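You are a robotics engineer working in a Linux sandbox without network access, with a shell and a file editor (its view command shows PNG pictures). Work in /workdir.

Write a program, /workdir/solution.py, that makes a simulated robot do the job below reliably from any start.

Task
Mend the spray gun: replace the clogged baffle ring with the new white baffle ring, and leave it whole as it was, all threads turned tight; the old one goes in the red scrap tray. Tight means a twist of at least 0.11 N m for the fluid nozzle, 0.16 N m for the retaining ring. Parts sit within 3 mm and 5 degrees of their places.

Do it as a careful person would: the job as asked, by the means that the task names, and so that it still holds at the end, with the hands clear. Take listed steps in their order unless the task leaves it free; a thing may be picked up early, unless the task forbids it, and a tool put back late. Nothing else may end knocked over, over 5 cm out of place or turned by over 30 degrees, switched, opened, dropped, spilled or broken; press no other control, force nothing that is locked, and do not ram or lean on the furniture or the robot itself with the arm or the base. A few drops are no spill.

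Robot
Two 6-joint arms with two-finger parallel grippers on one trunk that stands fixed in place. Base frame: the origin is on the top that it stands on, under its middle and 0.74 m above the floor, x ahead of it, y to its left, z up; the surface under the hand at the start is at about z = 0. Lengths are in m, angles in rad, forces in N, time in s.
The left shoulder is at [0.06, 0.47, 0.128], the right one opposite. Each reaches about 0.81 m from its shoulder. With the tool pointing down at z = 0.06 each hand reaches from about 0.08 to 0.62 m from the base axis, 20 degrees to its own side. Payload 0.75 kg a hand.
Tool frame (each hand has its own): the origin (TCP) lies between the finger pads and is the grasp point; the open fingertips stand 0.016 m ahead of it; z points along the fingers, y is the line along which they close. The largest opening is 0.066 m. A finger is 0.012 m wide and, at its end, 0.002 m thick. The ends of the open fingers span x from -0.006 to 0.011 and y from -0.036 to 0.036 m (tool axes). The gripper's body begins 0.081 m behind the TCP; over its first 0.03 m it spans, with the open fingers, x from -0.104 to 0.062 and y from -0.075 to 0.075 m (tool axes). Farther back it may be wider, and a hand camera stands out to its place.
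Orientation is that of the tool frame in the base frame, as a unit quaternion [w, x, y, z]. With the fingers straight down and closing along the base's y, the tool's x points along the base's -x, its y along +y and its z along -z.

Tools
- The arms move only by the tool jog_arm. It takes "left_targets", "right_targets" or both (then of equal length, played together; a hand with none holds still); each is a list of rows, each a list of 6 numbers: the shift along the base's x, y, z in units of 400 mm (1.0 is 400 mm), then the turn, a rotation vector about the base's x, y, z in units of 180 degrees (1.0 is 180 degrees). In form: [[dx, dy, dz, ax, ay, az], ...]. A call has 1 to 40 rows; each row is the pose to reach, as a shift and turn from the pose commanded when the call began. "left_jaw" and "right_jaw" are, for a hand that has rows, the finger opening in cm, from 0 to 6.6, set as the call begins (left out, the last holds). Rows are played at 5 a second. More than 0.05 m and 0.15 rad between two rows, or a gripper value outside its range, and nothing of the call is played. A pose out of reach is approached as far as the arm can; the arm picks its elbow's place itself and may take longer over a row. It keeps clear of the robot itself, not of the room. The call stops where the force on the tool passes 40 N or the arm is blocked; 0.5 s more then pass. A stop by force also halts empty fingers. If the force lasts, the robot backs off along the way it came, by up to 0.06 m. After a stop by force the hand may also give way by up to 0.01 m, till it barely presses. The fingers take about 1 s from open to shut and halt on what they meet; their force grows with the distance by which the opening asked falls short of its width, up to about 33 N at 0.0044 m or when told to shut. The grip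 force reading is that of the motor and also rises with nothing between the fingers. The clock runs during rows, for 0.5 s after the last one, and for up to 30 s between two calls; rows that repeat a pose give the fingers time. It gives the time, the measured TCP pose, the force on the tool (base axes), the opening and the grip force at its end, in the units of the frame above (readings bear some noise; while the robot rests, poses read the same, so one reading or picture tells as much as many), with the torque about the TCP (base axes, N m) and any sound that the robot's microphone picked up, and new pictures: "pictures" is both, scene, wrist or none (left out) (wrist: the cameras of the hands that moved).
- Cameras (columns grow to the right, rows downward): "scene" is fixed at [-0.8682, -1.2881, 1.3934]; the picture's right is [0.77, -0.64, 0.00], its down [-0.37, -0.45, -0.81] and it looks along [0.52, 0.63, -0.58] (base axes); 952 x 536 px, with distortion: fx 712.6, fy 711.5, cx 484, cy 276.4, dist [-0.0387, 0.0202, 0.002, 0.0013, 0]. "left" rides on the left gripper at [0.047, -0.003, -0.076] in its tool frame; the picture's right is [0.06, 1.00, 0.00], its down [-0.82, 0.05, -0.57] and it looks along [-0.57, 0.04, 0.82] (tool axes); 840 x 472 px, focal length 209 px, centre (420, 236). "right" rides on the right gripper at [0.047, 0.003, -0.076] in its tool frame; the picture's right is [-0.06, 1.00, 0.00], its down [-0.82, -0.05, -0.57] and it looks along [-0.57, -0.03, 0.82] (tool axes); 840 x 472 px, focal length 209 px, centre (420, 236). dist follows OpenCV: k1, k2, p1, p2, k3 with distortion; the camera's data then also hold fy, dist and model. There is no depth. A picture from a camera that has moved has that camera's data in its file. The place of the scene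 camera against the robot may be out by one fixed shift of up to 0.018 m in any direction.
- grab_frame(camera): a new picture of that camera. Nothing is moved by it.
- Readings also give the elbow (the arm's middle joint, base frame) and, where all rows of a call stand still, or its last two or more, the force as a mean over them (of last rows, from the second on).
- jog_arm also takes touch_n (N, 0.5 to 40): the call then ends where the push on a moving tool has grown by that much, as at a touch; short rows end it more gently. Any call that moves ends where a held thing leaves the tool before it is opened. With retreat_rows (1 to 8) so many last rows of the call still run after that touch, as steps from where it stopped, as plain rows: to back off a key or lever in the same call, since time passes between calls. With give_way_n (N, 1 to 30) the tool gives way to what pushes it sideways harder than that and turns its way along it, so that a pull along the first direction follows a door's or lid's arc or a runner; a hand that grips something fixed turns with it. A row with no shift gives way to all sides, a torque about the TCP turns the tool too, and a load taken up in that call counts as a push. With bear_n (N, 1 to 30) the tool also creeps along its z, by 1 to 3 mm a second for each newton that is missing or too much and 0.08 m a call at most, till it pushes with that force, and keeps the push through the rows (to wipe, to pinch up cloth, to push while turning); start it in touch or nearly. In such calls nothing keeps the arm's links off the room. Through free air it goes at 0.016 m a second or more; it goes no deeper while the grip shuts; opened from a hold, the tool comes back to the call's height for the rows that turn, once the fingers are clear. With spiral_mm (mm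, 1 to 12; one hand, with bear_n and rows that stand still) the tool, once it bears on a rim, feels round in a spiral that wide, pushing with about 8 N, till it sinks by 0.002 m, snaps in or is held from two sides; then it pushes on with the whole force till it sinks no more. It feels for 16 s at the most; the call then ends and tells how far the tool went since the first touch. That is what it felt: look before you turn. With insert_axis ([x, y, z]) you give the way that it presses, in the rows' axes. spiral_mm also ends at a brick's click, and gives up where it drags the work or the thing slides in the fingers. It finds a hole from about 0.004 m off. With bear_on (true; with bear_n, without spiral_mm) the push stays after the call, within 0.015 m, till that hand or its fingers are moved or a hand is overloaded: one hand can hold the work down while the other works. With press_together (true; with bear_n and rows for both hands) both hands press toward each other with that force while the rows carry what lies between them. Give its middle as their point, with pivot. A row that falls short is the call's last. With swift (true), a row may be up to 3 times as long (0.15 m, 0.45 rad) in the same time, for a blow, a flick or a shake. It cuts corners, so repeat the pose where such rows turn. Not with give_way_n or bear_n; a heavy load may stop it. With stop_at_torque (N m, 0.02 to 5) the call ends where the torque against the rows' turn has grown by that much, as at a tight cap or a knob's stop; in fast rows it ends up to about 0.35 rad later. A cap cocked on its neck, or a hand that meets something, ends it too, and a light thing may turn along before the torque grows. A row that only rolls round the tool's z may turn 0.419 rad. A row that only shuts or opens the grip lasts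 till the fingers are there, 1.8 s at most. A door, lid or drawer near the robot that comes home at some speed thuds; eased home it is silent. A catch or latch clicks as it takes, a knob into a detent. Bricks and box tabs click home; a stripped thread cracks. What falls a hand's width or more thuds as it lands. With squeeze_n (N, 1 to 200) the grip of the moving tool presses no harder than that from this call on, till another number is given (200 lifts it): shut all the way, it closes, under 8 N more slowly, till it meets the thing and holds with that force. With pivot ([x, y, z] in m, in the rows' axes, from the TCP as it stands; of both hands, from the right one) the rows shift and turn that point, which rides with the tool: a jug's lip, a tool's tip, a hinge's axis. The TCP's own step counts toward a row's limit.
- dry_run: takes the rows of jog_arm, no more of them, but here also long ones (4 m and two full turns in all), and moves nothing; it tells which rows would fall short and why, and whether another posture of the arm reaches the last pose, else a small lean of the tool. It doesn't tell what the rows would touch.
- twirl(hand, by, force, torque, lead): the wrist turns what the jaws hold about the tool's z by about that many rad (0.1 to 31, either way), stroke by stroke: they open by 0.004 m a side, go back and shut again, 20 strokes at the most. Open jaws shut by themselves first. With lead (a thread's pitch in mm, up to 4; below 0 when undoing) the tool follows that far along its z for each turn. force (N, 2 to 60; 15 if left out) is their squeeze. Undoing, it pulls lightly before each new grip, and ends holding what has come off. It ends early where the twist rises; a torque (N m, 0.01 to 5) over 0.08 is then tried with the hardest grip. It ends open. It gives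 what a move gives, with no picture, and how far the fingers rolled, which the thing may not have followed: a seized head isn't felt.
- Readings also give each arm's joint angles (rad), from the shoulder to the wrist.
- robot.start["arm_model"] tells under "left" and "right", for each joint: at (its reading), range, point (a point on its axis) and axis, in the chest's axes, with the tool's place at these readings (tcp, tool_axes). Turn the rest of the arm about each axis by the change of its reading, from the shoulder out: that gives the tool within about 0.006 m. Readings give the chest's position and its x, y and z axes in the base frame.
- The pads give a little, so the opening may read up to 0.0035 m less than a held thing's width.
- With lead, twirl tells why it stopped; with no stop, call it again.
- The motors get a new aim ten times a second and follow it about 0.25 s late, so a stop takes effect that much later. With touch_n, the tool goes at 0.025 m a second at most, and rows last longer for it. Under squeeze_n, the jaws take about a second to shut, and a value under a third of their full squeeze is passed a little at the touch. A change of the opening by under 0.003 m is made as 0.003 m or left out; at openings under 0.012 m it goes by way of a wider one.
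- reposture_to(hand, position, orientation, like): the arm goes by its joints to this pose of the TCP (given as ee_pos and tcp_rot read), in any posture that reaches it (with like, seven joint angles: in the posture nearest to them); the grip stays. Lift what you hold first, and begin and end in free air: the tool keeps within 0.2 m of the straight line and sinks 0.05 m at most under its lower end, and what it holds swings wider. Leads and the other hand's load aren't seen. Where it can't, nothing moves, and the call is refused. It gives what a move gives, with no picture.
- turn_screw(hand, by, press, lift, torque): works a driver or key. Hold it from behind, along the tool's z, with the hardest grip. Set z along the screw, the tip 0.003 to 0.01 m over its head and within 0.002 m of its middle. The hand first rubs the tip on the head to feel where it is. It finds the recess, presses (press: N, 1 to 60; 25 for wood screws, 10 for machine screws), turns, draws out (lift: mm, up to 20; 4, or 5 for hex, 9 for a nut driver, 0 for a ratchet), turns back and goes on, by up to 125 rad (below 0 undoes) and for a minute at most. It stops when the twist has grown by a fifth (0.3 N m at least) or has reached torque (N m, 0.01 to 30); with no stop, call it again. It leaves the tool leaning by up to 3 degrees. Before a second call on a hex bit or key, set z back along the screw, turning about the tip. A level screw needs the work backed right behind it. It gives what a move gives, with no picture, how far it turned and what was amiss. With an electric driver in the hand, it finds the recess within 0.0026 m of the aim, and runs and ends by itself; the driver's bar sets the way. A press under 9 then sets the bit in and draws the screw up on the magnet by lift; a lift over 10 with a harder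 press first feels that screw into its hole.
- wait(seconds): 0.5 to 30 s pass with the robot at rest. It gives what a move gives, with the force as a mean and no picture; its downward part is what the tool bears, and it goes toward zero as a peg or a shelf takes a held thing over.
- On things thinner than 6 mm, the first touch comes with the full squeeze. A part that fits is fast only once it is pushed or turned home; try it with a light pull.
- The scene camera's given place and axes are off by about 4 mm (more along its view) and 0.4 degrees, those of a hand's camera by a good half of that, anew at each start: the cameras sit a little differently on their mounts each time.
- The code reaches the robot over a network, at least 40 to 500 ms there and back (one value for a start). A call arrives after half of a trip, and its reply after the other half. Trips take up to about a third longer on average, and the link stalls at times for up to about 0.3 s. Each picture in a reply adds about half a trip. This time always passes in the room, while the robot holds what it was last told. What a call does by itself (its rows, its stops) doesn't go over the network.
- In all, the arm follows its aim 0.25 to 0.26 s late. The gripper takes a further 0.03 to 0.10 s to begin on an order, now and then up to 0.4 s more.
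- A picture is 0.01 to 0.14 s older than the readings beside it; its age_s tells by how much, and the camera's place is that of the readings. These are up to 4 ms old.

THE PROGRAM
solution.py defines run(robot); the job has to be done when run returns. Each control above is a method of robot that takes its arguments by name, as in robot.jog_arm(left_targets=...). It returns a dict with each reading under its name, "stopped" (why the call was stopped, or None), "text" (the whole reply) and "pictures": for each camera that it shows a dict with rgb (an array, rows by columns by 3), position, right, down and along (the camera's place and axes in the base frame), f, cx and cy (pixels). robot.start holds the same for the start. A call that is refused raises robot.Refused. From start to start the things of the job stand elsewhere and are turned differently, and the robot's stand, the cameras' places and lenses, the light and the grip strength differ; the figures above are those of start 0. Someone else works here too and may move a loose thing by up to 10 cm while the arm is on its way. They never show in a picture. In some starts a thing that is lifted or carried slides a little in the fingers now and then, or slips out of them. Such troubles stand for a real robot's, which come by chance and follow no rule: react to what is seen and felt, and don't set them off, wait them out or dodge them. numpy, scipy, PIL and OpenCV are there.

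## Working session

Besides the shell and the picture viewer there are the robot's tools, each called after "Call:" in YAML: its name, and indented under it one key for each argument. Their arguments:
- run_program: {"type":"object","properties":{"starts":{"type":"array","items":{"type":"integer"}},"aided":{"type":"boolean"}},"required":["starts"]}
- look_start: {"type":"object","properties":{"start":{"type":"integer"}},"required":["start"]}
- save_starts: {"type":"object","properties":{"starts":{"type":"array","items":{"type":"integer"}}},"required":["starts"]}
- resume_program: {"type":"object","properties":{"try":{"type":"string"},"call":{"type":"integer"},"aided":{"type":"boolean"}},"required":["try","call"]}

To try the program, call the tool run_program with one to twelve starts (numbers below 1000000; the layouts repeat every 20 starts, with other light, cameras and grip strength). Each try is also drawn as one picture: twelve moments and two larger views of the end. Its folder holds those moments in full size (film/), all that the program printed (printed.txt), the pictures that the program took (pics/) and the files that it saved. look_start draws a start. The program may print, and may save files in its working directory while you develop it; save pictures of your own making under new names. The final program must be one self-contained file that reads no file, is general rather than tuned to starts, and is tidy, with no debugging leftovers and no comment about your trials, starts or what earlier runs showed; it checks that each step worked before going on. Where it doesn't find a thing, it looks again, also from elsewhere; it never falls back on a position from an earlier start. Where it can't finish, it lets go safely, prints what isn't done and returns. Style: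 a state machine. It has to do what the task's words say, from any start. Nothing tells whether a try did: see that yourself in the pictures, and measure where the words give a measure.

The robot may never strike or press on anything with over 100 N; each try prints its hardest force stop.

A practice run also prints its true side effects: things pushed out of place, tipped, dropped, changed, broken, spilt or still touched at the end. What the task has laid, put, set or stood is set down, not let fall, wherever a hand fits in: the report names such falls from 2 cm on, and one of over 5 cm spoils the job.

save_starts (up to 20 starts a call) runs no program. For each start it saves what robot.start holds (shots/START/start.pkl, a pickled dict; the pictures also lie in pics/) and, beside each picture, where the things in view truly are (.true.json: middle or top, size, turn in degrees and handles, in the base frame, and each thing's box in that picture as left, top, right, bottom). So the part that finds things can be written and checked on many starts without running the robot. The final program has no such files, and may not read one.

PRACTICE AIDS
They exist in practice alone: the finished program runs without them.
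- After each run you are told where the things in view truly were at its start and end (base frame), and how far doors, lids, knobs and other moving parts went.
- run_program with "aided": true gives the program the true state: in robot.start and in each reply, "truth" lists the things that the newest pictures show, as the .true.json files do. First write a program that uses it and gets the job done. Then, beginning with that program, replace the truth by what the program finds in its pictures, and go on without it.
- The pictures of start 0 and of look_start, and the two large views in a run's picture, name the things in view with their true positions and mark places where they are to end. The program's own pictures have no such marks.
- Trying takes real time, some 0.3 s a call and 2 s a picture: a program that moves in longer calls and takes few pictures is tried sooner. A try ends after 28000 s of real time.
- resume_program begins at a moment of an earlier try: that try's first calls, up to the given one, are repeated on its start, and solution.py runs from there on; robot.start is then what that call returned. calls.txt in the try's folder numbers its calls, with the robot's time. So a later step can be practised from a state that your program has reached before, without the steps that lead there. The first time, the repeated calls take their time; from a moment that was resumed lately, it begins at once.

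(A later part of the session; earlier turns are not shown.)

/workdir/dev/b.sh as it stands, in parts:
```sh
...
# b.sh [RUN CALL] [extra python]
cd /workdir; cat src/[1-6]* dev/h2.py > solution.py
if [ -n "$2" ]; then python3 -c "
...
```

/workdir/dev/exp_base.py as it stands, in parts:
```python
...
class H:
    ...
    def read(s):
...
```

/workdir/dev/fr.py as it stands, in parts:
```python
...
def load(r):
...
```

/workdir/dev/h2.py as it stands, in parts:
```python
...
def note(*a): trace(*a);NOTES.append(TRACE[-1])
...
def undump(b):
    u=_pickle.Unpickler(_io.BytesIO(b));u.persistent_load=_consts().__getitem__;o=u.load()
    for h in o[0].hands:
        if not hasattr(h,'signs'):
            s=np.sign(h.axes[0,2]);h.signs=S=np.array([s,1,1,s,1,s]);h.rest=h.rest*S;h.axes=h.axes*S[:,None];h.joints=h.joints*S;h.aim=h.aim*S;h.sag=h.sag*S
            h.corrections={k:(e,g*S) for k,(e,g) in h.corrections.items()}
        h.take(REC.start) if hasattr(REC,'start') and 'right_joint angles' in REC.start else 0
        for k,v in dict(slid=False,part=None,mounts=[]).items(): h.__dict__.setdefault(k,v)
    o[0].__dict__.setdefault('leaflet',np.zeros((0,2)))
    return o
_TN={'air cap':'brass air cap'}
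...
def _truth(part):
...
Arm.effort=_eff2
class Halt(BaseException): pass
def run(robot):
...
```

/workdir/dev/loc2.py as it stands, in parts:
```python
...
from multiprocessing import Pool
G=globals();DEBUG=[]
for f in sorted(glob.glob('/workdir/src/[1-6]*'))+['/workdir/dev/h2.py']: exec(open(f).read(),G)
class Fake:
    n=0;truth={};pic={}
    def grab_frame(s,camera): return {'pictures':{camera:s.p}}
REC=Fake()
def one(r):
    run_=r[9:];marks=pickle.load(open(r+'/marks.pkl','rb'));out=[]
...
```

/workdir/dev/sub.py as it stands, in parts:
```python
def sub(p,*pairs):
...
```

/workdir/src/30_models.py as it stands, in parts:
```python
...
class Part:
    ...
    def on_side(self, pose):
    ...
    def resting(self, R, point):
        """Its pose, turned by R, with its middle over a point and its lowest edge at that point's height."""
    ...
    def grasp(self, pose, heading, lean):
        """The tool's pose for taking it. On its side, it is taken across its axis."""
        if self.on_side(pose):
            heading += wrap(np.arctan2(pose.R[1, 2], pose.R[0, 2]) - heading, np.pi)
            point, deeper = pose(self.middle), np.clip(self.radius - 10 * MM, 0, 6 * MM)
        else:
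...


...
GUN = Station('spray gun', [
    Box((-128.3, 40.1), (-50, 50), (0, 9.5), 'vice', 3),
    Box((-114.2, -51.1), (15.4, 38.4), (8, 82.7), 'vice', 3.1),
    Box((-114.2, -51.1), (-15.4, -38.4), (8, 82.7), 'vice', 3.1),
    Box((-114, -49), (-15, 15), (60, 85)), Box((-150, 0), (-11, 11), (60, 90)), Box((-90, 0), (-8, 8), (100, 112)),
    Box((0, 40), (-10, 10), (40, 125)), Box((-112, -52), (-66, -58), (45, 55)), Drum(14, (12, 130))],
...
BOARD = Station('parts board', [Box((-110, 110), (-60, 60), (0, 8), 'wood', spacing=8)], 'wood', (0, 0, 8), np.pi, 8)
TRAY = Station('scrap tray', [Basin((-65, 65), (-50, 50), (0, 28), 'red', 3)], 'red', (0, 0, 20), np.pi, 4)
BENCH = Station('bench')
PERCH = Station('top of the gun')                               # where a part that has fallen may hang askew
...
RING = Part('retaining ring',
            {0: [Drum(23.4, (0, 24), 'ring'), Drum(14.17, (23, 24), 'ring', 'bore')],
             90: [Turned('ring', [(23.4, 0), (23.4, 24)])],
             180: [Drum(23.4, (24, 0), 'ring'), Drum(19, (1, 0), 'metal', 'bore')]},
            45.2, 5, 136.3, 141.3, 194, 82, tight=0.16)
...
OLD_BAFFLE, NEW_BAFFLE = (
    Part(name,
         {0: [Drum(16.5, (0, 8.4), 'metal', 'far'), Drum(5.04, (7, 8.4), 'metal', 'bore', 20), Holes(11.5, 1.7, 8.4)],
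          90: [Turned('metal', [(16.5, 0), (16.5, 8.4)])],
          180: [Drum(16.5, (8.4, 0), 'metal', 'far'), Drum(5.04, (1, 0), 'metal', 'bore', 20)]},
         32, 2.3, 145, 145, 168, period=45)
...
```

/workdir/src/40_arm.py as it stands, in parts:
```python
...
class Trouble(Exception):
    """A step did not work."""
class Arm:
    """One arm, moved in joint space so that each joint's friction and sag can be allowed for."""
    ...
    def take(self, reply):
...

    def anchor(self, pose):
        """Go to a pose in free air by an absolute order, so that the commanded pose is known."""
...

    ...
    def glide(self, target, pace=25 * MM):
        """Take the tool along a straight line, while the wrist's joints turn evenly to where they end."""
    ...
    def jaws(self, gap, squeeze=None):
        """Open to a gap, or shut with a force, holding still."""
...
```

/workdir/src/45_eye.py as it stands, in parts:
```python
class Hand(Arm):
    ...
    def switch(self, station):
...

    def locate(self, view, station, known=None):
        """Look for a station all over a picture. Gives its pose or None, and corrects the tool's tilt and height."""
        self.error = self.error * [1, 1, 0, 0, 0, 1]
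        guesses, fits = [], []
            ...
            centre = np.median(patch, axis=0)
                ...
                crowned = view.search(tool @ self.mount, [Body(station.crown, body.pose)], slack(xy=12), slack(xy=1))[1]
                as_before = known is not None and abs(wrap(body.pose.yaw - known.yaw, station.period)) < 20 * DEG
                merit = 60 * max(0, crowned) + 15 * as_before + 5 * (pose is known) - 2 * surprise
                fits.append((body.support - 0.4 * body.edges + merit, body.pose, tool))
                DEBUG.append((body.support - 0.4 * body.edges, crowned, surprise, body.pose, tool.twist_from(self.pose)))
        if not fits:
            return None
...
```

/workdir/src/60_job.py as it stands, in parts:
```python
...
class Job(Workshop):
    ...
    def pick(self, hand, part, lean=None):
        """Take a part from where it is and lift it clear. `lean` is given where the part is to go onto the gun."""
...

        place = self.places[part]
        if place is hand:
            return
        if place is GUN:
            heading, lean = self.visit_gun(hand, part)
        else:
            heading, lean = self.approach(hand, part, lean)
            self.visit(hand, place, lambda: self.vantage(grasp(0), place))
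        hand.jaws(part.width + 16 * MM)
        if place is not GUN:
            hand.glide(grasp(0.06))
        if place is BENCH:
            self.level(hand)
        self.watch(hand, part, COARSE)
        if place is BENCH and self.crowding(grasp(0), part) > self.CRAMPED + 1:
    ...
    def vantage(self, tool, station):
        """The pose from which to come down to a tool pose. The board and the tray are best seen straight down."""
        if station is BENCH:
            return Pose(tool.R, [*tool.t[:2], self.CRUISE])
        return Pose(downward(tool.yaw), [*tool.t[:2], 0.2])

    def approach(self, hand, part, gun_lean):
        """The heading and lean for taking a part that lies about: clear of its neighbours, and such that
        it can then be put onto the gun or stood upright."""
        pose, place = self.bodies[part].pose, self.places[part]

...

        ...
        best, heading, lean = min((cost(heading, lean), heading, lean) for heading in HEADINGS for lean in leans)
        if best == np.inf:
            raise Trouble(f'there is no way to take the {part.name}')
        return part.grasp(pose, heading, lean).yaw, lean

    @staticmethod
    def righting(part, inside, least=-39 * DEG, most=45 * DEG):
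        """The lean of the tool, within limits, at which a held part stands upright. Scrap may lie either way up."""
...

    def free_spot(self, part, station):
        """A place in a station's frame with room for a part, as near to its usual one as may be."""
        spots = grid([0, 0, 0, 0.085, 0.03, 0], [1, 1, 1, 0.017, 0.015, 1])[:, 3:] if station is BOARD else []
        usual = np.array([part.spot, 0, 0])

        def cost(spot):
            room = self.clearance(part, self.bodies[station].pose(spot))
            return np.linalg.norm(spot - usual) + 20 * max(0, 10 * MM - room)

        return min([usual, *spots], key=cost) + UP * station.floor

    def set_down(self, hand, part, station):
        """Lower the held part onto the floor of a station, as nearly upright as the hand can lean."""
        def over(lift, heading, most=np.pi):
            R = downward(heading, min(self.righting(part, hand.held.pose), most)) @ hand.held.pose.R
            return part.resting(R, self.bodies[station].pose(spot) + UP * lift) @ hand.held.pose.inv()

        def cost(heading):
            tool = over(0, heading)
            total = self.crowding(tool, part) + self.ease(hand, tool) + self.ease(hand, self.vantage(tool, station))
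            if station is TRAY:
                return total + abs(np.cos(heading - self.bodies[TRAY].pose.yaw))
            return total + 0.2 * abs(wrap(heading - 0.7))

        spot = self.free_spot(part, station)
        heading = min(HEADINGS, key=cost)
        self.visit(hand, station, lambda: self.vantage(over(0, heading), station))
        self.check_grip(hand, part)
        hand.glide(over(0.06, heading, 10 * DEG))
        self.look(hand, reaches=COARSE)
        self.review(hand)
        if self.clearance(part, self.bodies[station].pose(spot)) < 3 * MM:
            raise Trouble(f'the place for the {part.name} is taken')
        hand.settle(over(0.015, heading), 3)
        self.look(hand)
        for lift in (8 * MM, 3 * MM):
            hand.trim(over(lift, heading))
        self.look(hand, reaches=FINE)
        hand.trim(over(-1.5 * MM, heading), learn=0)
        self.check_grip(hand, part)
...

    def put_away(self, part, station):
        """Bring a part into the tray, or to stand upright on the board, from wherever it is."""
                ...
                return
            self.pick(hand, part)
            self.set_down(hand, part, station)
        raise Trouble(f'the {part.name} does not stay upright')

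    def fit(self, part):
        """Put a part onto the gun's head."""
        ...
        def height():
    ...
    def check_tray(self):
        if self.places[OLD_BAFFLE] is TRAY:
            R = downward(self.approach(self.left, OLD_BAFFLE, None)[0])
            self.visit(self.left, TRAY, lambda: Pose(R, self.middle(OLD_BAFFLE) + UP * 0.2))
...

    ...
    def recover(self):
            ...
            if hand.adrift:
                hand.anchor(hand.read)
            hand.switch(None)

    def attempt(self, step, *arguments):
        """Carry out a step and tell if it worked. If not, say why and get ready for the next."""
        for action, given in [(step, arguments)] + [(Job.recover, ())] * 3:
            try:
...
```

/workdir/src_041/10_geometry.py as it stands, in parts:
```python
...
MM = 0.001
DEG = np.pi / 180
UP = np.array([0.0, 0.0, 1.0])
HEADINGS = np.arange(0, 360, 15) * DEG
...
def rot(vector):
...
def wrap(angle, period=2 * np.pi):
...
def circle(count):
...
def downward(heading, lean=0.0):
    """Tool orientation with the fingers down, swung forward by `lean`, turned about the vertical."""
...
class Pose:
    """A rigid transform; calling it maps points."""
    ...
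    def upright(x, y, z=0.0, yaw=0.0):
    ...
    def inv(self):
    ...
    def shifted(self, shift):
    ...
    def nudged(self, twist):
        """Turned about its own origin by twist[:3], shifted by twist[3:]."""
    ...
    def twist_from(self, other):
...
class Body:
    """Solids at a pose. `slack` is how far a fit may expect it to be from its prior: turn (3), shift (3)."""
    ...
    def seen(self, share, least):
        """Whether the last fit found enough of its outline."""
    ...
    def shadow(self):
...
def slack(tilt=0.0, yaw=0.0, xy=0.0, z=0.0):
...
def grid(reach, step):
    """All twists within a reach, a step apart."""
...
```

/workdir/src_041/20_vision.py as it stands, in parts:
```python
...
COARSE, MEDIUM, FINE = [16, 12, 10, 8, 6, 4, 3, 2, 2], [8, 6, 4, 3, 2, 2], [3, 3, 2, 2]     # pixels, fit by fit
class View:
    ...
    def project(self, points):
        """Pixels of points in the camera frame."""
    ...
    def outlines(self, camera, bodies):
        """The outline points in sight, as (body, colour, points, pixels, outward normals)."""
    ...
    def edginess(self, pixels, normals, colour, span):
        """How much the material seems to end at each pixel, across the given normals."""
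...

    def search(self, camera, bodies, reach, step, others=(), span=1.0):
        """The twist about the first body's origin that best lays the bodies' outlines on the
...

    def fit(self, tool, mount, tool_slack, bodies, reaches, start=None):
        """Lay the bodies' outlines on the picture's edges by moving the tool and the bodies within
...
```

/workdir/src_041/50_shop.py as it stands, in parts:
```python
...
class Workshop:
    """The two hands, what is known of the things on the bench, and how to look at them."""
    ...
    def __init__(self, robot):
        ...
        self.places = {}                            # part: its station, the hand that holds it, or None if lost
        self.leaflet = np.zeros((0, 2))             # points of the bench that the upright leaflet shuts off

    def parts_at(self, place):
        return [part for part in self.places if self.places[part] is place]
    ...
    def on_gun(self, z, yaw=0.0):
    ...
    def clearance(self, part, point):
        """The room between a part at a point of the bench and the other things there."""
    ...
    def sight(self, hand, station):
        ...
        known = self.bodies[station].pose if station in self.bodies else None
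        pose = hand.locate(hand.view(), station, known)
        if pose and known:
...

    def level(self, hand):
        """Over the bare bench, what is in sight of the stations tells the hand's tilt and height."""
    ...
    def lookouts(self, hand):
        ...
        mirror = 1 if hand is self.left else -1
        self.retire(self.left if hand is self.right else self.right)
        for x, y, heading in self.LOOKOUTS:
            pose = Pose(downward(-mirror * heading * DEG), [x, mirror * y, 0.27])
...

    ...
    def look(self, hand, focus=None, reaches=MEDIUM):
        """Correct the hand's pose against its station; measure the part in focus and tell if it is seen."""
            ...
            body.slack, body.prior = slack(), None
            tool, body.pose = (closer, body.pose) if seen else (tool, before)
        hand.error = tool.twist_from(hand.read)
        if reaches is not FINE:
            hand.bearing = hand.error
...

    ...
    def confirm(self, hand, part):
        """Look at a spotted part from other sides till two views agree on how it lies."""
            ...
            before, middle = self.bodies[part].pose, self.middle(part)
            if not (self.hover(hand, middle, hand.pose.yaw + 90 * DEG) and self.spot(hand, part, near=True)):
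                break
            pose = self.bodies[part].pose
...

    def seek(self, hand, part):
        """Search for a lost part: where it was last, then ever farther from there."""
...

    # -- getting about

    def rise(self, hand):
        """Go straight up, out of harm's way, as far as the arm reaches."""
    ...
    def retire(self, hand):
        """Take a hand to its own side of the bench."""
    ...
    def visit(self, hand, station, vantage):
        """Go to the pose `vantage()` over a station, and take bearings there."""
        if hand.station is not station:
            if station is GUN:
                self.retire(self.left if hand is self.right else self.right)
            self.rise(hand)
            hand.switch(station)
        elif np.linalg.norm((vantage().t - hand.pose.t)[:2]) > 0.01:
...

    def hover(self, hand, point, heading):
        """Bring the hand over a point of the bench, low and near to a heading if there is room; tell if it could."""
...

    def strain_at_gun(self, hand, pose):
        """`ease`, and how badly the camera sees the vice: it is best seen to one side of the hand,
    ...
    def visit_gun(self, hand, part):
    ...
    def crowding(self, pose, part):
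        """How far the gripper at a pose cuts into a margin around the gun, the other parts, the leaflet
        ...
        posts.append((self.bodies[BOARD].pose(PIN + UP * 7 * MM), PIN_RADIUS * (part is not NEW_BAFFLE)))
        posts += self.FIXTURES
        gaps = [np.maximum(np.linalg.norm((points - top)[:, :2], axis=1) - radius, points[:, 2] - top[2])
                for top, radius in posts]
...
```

View /workdir/v/a.png

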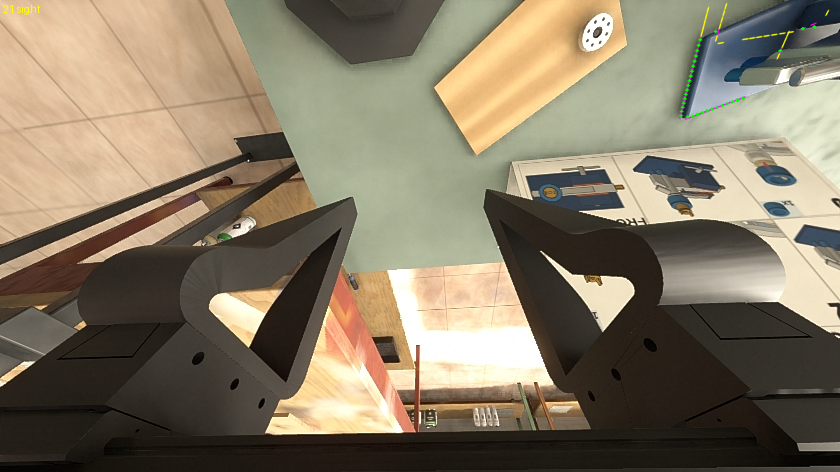

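```bash
cd /workdir; cat > /tmp/e.py <<'EOF'
import sys; sys.path.insert(0,'dev')
from sub import sub
sub('src/20_vision.py',
(("    def search(self, camera, bodies, reach","    def fit(self, tool"),'''    def score(self, camera, bodies, twists, others, span):
        """How well the bodies' outlines lie on the picture's edges after each twist about the first one's origin."""
        origin, turns = bodies[0].pose.t, Rotation.from_rotvec(twists[:, :3]).as_matrix()
        score, count = np.zeros(len(twists)), 10
        for owner, colour, points, _, normals in self.outlines(camera, [*bodies, *others]):
            if owner in bodies:
                moved = (points - origin) @ turns.transpose(0, 2, 1) + origin + twists[:, None, 3:]
                score += self.edginess(self.project(camera.inv()(moved)), normals, colour, span).sum(axis=1)
                count += len(points)
        return score / count

    def search(self, camera, bodies, reach, step, others=(), span=1.0):
        return search([(self, camera)], bodies, reach, step, others, span)

'''))
s=open('src/20_vision.py').read()+'''

def search(shots, bodies, reach, step, others=(), span=1.0):
    """The twist that best lays the bodies on some views, each with its camera's pose, and its score."""
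    twists = grid(reach, step)
    score = np.mean([view.score(camera, bodies, twists, others, span) for view, camera in shots], axis=0)
    score -= 0.02 * ((twists / np.maximum(reach, 1e-9)) ** 2).sum(axis=1)
    return twists[score.argmax()], score.max()
'''
open('src/20_vision.py','w').write(s)
sub('src/30_models.py',
(('''        """The tool's pose for taking it. On its side''',"        else:\n            foot"),'''        """The tool's pose for taking it. Aslant or on its side, it is taken across its axis."""
        if np.sin(pose.tilt) > 0.2:
            heading += wrap(np.arctan2(pose.R[1, 2], pose.R[0, 2]) - heading, np.pi)
            point, deeper = pose(self.middle), np.clip(self.radius - 10 * MM, 0, 6 * MM) * self.on_side(pose)
'''))
sub('src/45_eye.py',
('''    def locate(self, view, station, known=None):
        """Look for a station all over a picture. Gives its pose or None, and corrects the tool's tilt and height."""
''','''    def locate(self, view, station, known=None, sure=False):
        """Look for a station all over a picture. Gives its pose or None, and corrects the tool's tilt and height.
        `sure` tells that the pose at which it was known before is beyond doubt."""
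'''),
("as_before = known is not None and abs(","as_before = sure and abs("),("15 * as_before","20 * as_before"),
("""                DEBUG.append((body.support - 0.4 * body.edges, crowned, surprise, body.pose, tool.twist_from(self.pose)))
""",""))
sub('src/40_arm.py',
("""    def anchor(self, pose):""","""    def elbow(self, joints):
        turned = rot(self.axes[0] * (joints[0] - self.rest[0])) @ rot(self.axes[1] * (joints[1] - self.rest[1]))
        return self.shoulder + turned @ (self.points[2] - self.shoulder)

    def anchor(self, pose):"""))
sub('src/50_shop.py',
("""        self.leaflet = np.zeros((0, 2))             # points of the bench that the upright leaflet shuts off

""","""        self.sure = set()                           # the stations on which a part has been seen
        self.leaflet = np.zeros((0, 2))             # points of the bench that the upright leaflet shuts off

    def other(self, hand):
        return self.left if hand is self.right else self.right

"""),
("hand.locate(hand.view(), station, known)","hand.locate(hand.view(), station, known, station in self.sure)"),
("""        self.retire(self.left if hand is self.right else self.right)
        for x, y, heading""","""        self.retire(self.other(hand))
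        for x, y, heading"""),
("""            tool, body.pose = (closer, body.pose) if seen else (tool, before)
""","""            tool, body.pose = (closer, body.pose) if seen else (tool, before)
            self.sure |= {station} if seen else set()
"""),
(("    def seek(self, hand, part):","    # -- getting about"),'''    def on_head(self, hand, part):
        """See whether a lost part has slid back onto the gun's head."""
        yaw = self.bodies[part].pose.yaw
        for z in np.arange(part.rest, part.clear, 10 * MM):
            self.note(part, GUN, Pose.upright(*self.on_gun(z).t, yaw))
            if self.look(hand, part, COARSE) and self.bodies[part].seen(0.55, 20):
                return True
        return False

    def perched(self, hand, part, share):
        """See from three sides whether a lost part hangs askew on the gun's head, and note how."""
        start, shots, guesses, fits = hand.pose, [], [], []
        for forward, aside in [(0, 0), (0.03, 0.045), (0.03, -0.045)]:
            tool = start.shifted(rot(UP * start.yaw) @ [forward, aside, 0.01])
            if hand.reach(tool) is not None:
                hand.glide(tool)
                self.look(hand, reaches=COARSE)
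                shots.append((hand.view(), hand.camera))
        if len(shots) < 2:
            return False
        centre = self.on_gun((part.home + part.clear) / 2 + 3 * MM).t + part.middle
        reach = slack(xy=18, z=(part.clear - part.home) / 2 / MM + 6)
        for tilt in np.array([8, 20, 34, 50, 68, 90, 115, 140, 165]) * DEG:
            for axis in circle(int(4 + 14 * np.sin(tilt))):
                R = rot(axis * tilt) @ rot(UP * self.bodies[part].pose.yaw)
                body = part.body(Pose(R, centre - R @ part.middle))
                twist, score = search(shots, [body], reach, slack(xy=3, z=3), span=3)
                guesses.append((score, body.pose.nudged(twist)))
        scenery = [self.bodies[other].shadow() for other in self.parts_at(GUN)]
        for _, pose in sorted(guesses, key=lambda guess: -guess[0])[:10]:
            for reach, step in [(slack(8, 8, 2, 2), slack(8, 8, 1, 2)), (slack(3, 3, 1, 1), slack(3, 3, 0.5, 1))] * 2:
                pose = pose.nudged(search(shots, [part.body(pose)], reach, step, scenery, span=step[5] / MM)[0])
            body, support, edges = Body(part.body(pose).solids, pose, slack(1, 1, 0.4, 0.4)), 0, 0
            for view, camera in shots:
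                body.pose = body.prior = pose
                view.fit(camera, Pose(), slack(), [body] + scenery, FINE)
                support, edges = support + body.support, edges + body.edges
            fits.append((support - share * edges - 10, pose))
            DEBUG.append((support, edges, pose))
        merit, pose = max(fits, key=lambda fit: fit[0])
        self.note(part, PERCH, pose)
        return merit > 0

    def seek(self, hand, part):
        """Search for a lost part: where it was last, then ever farther from there, then with the other hand."""
        def found(outcome):
            if not outcome:
                self.note(part, None, last)
            return outcome

        def take_bearings(seeker):
            self.rise(seeker)
            seeker.jaws(0.066)
            self.visit_gun(seeker, part)

        last = self.bodies[part].pose
        over_head = np.linalg.norm(last.t - self.on_gun(part.clear + 0.02).t) < 0.08
        points = [last.t + step[3:] for step in grid(slack(xy=800), slack(xy=100))]
        points = [point for point in points if 0.06 < point[0] < 0.42 and abs(point[1]) < 0.55]
        for seeker in (hand, self.other(hand)):
            take_bearings(seeker)
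            if over_head and seeker is hand and (found(self.on_head(hand, part)) or found(self.perched(hand, part, 0.6))):
                return
            for point in sorted(points, key=lambda point: np.linalg.norm(point - last.t)):
                if found(self.hover(seeker, point, 0.0) and self.spot(seeker, part) and self.confirm(seeker, part)):
                    return
        take_bearings(hand)
        if not found(self.perched(hand, part, 0.35)):
            raise Trouble(f'the {part.name} is nowhere to be seen')

'''),
("""            if not (self.hover(hand, middle, hand.pose.yaw + 90 * DEG) and self.spot(hand, part, near=True)):
""","""            if not (self.hover(hand, middle, hand.pose.yaw + 90 * DEG, 0.12) and self.spot(hand, part, near=True)):
"""),
("""        if hand.station is not station:
            if station is GUN:
                self.retire(self.left if hand is self.right else self.right)
            self.rise(hand)
""","""        if hand.station is not station:
            self.retire(self.other(hand))
            self.rise(hand)
"""),
(("    def hover(self, hand, point, heading):","    def strain_at_gun"),'''    def hover(self, hand, point, heading, leeway=0.0):
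        """Bring the hand to a new view of a point of the bench, and tell if it could: as low, as near to a heading
        and as straight over the point as there is room, within a leeway."""
        shifts = [shift for shift in grid(slack(xy=120), slack(xy=40))[:, 3:] if np.linalg.norm(shift) <= leeway]
        options = itertools.product(shifts, (0.1, 0.16, self.CRUISE), np.array([0, 1, -1, 2, -2, 3, -3, 4]) * 45 * DEG)
        for shift, z, turn in sorted(options, key=lambda way: np.linalg.norm(way[0]) + way[1] + 0.01 * abs(way[2])):
            low, high = (Pose(downward(heading + turn), [*(point + shift)[:2], level]) for level in (z, self.CRUISE))
            fresh = hand.station is not BENCH or np.linalg.norm((low @ hand.mount).t - hand.camera.t) > 0.04
            if fresh and not self.crowding(low, RING) and self.ease(hand, low) + self.ease(hand, high) < 3:
                self.retire(self.other(hand))
                self.rise(hand)
                hand.switch(BENCH)
                hand.glide(high)
                hand.glide(low)
                self.level(hand)
                return True
        return False

    def ease(self, hand, pose):
        """What speaks against a tool pose: an elbow or a wrist near its stops, an elbow that stands out
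        beyond the bench. Infinite out of reach."""
        joints = hand.reach(pose)
        if joints is None:
            return np.inf
        excess = [abs(joints[2] - 1.7) - 0.9, abs(joints[5]) - 2.6, joints[4] - 2.05,
                  10 * (abs(hand.elbow(joints)[1]) - 0.55)]
        return 10 * np.maximum(excess, 0).sum()

'''),
("""        posts += self.FIXTURES
""","""        posts = self.FIXTURES + ([] if self.places.get(part) is PERCH else posts)
"""))
sub('src/60_job.py',
(("        place = self.places[part]\n        if place is hand:","        if place is BENCH:\n            self.level"),'''        place = self.places[part]
        if place is hand:
            return
        if place is GUN:
            heading, lean = self.visit_gun(hand, part)
        else:
            cost, heading, lean = self.approach(hand, part, lean)
            if cost == np.inf:
                raise Trouble(f'there is no way to take the {part.name}')
            self.visit(hand, GUN if place is PERCH else place, lambda: self.vantage(grasp(0), place))
        hand.jaws(part.width + 16 * MM)
        if hand.station is not GUN:
            hand.glide(grasp(0.06))
'''),
('''        if station is BENCH:
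            return Pose(tool.R, [*tool.t[:2], self.CRUISE])
''','''        if station in (BENCH, PERCH):
            return Pose(tool.R, [*tool.t[:2], self.CRUISE if station is BENCH else tool.t[2] + 0.04])
'''),
('''        """The heading and lean for taking a part that lies about: clear of its neighbours, and such that
        it can then be put onto the gun or stood upright."""''','''        """The cost, heading and lean for taking a part that lies about: clear of its neighbours, and such that
        it can then be put onto the gun or stood upright."""'''),
("""        if best == np.inf:
            raise Trouble(f'there is no way to take the {part.name}')
        return part.grasp(pose, heading, lean).yaw, lean
""","""        return best, part.grasp(pose, heading, lean).yaw, lean
"""),
("downward(self.approach(self.left, OLD_BAFFLE, None)[0])","downward(self.approach(self.left, OLD_BAFFLE, None)[1])"),
(("    def free_spot(self, part, station):","        self.visit(hand, station, lambda: self.vantage(over(0, heading), station))"),'''    def free_spot(self, part, station):
        """A place in a station's frame with room for a part, as near to its usual one as may be."""
        spots = grid([0, 0, 0, 0.085, 0.03, 0], [1, 1, 1, 0.017, 0.015, 1])[:, 3:] if station is BOARD else []
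        usual = np.array([part.spot, 0, 0])

        def cost(spot):
            room = self.clearance(part, self.bodies[station].pose(spot))
            return np.linalg.norm(spot - usual) + 20 * max(0, 10 * MM - room)

        return min([usual, *spots], key=cost) + UP * station.floor

    def bare_spots(self, part):
        """The places of the bench between the arms where a part would lie by itself."""
        spots = grid([0, 0, 0, 0.14, 0.175, 0], slack(1, 1, 35, 1))[:, 3:] + [0.25, 0, 0]
        return [spot for spot in spots if self.clearance(part, spot) > 0.03
                and all(self.support(spot + out)[1] == 0 for out in circle(8) * (part.radius + 0.025))]

    def set_down(self, hand, part, station):
        """Lower the held part onto the floor of a station, as nearly upright as the hand can lean.
        On the bench, it is put where the other hand can take it."""
        def over(lift, spot, heading, most=np.pi):
            R = downward(heading, min(self.righting(part, hand.held.pose), most)) @ hand.held.pose.R
            return part.resting(R, self.bodies[station].pose(spot) + UP * lift) @ hand.held.pose.inv()

        def cost(way):
            tool = over(0, *way)
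            total = self.crowding(tool, part) + self.ease(hand, tool) + self.ease(hand, self.vantage(tool, station))
            if station is TRAY:
                return total + abs(np.cos(tool.yaw - self.bodies[TRAY].pose.yaw))
            if station is BENCH:
                return total + np.linalg.norm(tool.t - self.other(hand).shoulder) / 0.02
            return total + 0.2 * abs(wrap(tool.yaw - 0.7))

        spots = self.bare_spots(part) if station is BENCH else [self.free_spot(part, station)]
        spot, heading = way = min(itertools.product(spots, HEADINGS), key=cost)
'''),
("self.vantage(over(0, heading), station))","self.vantage(over(0, *way), station))"),
("over(0.06, heading, 10 * DEG)","over(0.06, *way, 10 * DEG)"),("over(0.015, heading)","over(0.015, *way)"),
("over(lift, heading))","over(lift, *way))"),("over(-1.5 * MM, heading)","over(-1.5 * MM, *way)"),
("""            self.pick(hand, part)
            self.set_down(hand, part, station)
        raise""","""            if self.within_reach(hand, part):
                self.pick(hand, part)
                self.set_down(hand, part, station)
            else:
                self.pick(self.other(hand), part)
                self.set_down(self.other(hand), part, BENCH)
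                self.places[part] = None
        raise"""),
("""    def put_away(self, part, station):""","""    def within_reach(self, hand, part):
        \"\"\"Whether a hand can take a part about as well as the other one.\"\"\"
        if self.places[part] in (GUN, *self.hands):
            return self.places[part] is not self.other(hand)
        cost = self.approach(hand, part, None)[0]
        return cost < 8 or cost < self.approach(self.other(hand), part, None)[0] + 8

    def put_away(self, part, station):"""),
("""                hand.anchor(hand.read)
            hand.switch(None)
""","""                hand.anchor(hand.read)
            hand.switch(None)
            hand.corrections.clear()
        for part in self.parts_at(PERCH):
            self.places[part] = None
"""))
sub('dev/h2.py',("    o[0].__dict__.setdefault('leaflet',np.zeros((0,2)))\n","    o[0].__dict__.setdefault('leaflet',np.zeros((0,2)));o[0].__dict__.setdefault('sure',{GUN,BOARD})\n"),
("class Halt(BaseException): pass","""DEBUG=[]
_perched=Workshop.perched
def _perched2(self,hand,part,share):
    DEBUG.clear();t0=_time.process_time();ok=_perched(self,hand,part,share);D=sorted(DEBUG,key=lambda d:share*d[1]-d[0])
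    note('perched',part.name,ok,' '.join(f'{a:.0f}/{b:.0f} {P([0,0,part.height/2])/MM} t{P.tilt/DEG:.0f} a{np.arctan2(P.R[1,2],P.R[0,2])/DEG:.0f}' for a,b,P in D[:1]),_truth(part),'%.0fs'%(_time.process_time()-t0));return ok
Workshop.perched=_perched2
class Halt(BaseException): pass"""))
EOF
python3 /tmp/e.py; python3 - <<'EOF'
import pickle,glob,types,numpy as np,sys
src=''.join(open(f).read() for f in sorted(glob.glob('/workdir/src/[1-6]*')));S=types.ModuleType('S');exec(src,S.__dict__)
m=[]
for r in sorted(glob.glob('/workdir/runs/04[023]*/log.pkl')):
    L=pickle.load(open(r,'rb'));rob=types.SimpleNamespace(start=L[0]);e=[];Y=[]
    for s in('left','right'):
        h=S.Arm(rob,s)
        for d in L[::10]:
            if s+'_elbow' in d: h.take(d);e.append(np.linalg.norm(h.elbow(h.joints)-d[s+'_elbow']))
        Y.append(max(abs(d[s+'_elbow'][1]) for d in L if s+'_elbow' in d))
    m.append((r.split('/')[-2][9:],round(max(e)*1e3),round(Y[0]*1e3),round(Y[1]*1e3)))
print(m)
EOF
bash dev/b.sh 043_start1021 251 'TROUBLES=3;STOP="scrap the old baffle"'
```

```text
[('16', 1, 517, 496), ('17', 1, 498, 495), ('18', 1, 494, 517), ('19', 1, 545, 500), ('22', 1, 494, 522), ('24', 1, 499, 492), ('29', 1, 515, 527), ('33', 1, 498, 495), ('221', 1, 553, 527), ('343', 1, 530, 509), ('851', 1, 494, 498), ('1003', 1, 529, 507), ('1004', 1, 498, 492), ('1006', 1, 544, 497), ('1009', 1, 510, 530), ('1011', 1, 495, 496), ('1012', 1, 496, 515), ('1013', 1, 499, 496), ('1014', 1, 494, 496), ('1015', 1, 495, 586), ('1021', 1, 544, 620)]
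```

Call:
resume_program:
  try: "runs/043_start1021"
  call: 251
  aided: true

```text
start 1021: the program ran to its end; ended at 1159 s after 234 calls; force stops 0; side effects: sg scrap was pushed out of place; browser leaf1 was changed; browser leaf2 was changed; picture: runs/044_start1021/film.png
truly, at the start (base frame, m): spray gun vice middle [0.201, 0.043, 0.083], turned -73.0 degrees; white baffle ring middle [0.169, -0.203, 0.019], turned -58.0 degrees; brass air cap middle [0.223, -0.007, 0.173], turned -73.0 degrees; fluid nozzle middle [0.223, -0.007, 0.167], turned -73.0 degrees; retaining ring middle [0.223, -0.007, 0.149], turned -73.0 degrees; red scrap tray inside top [0.134, 0.256, 0.004], turned -113.0 degrees; spray gun leaflet middle [0.419, -0.069, 0.133], turned -91.0 degrees; gun parts board middle [0.192, -0.277, 0.011], turned -58.0 degrees; red scrap tray middle [0.134, 0.256, 0.014], turned -113.0 degrees
truly, at the end (base frame, m): spray gun vice middle [0.2, 0.043, 0.083], turned -74.0 degrees; white baffle ring middle [0.169, -0.203, 0.019], turned -58.0 degrees; brass air cap middle [0.211, -0.304, 0.027], turned 18.0 degrees; fluid nozzle middle [0.231, -0.013, 0.171], turned 12.0 degrees; retaining ring middle [0.241, -0.347, 0.02], turned 176.0 degrees; clogged baffle ring middle [0.223, -0.007, 0.15], turned -74.0 degrees; red scrap tray inside top [0.205, 0.24, 0.004], turned 157.0 degrees; red scrap tray middle [0.205, 0.24, 0.014], turned 157.0 degrees; gun parts board middle [0.192, -0.277, 0.011], turned -58.0 degrees; spray gun leaflet middle [0.419, -0.069, 0.133], turned -91.0 degrees
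truly, parts that move: first print browser page turns from -55 (shut) to 55 (open) degrees: -44 at the start, -44 to -17.8 on the way, -17.8 at the end; second print browser page turns from -55 (shut) to 55 (open) degrees: -36 at the start, -36 to -23 on the way, -23 at the end
 262 perched fluid nozzle False 43/80 [228.6  -8.5 168.6] t73 a-29  true [231. -13.] z152 y12 t46 5s
 414 MOVED red scrap tray [-3.  9.  0.] tilt 0
 415 TROUBLE take off the nozzle : the fingers did not shut on the fluid nozzle
 436 MOVED red scrap tray [27.  5.  0.] tilt 0
 463 MOVED red scrap tray [ 33. -14.   0.] tilt 0
 464 TROUBLE take off the nozzle : the fingers did not shut on the fluid nozzle
 484 MOVED red scrap tray [ 16. -17.   0.] tilt 0
 485 TROUBLE take off the nozzle : the fingers did not shut on the fluid nozzle
END take off the nozzle 485 cpu 159
```

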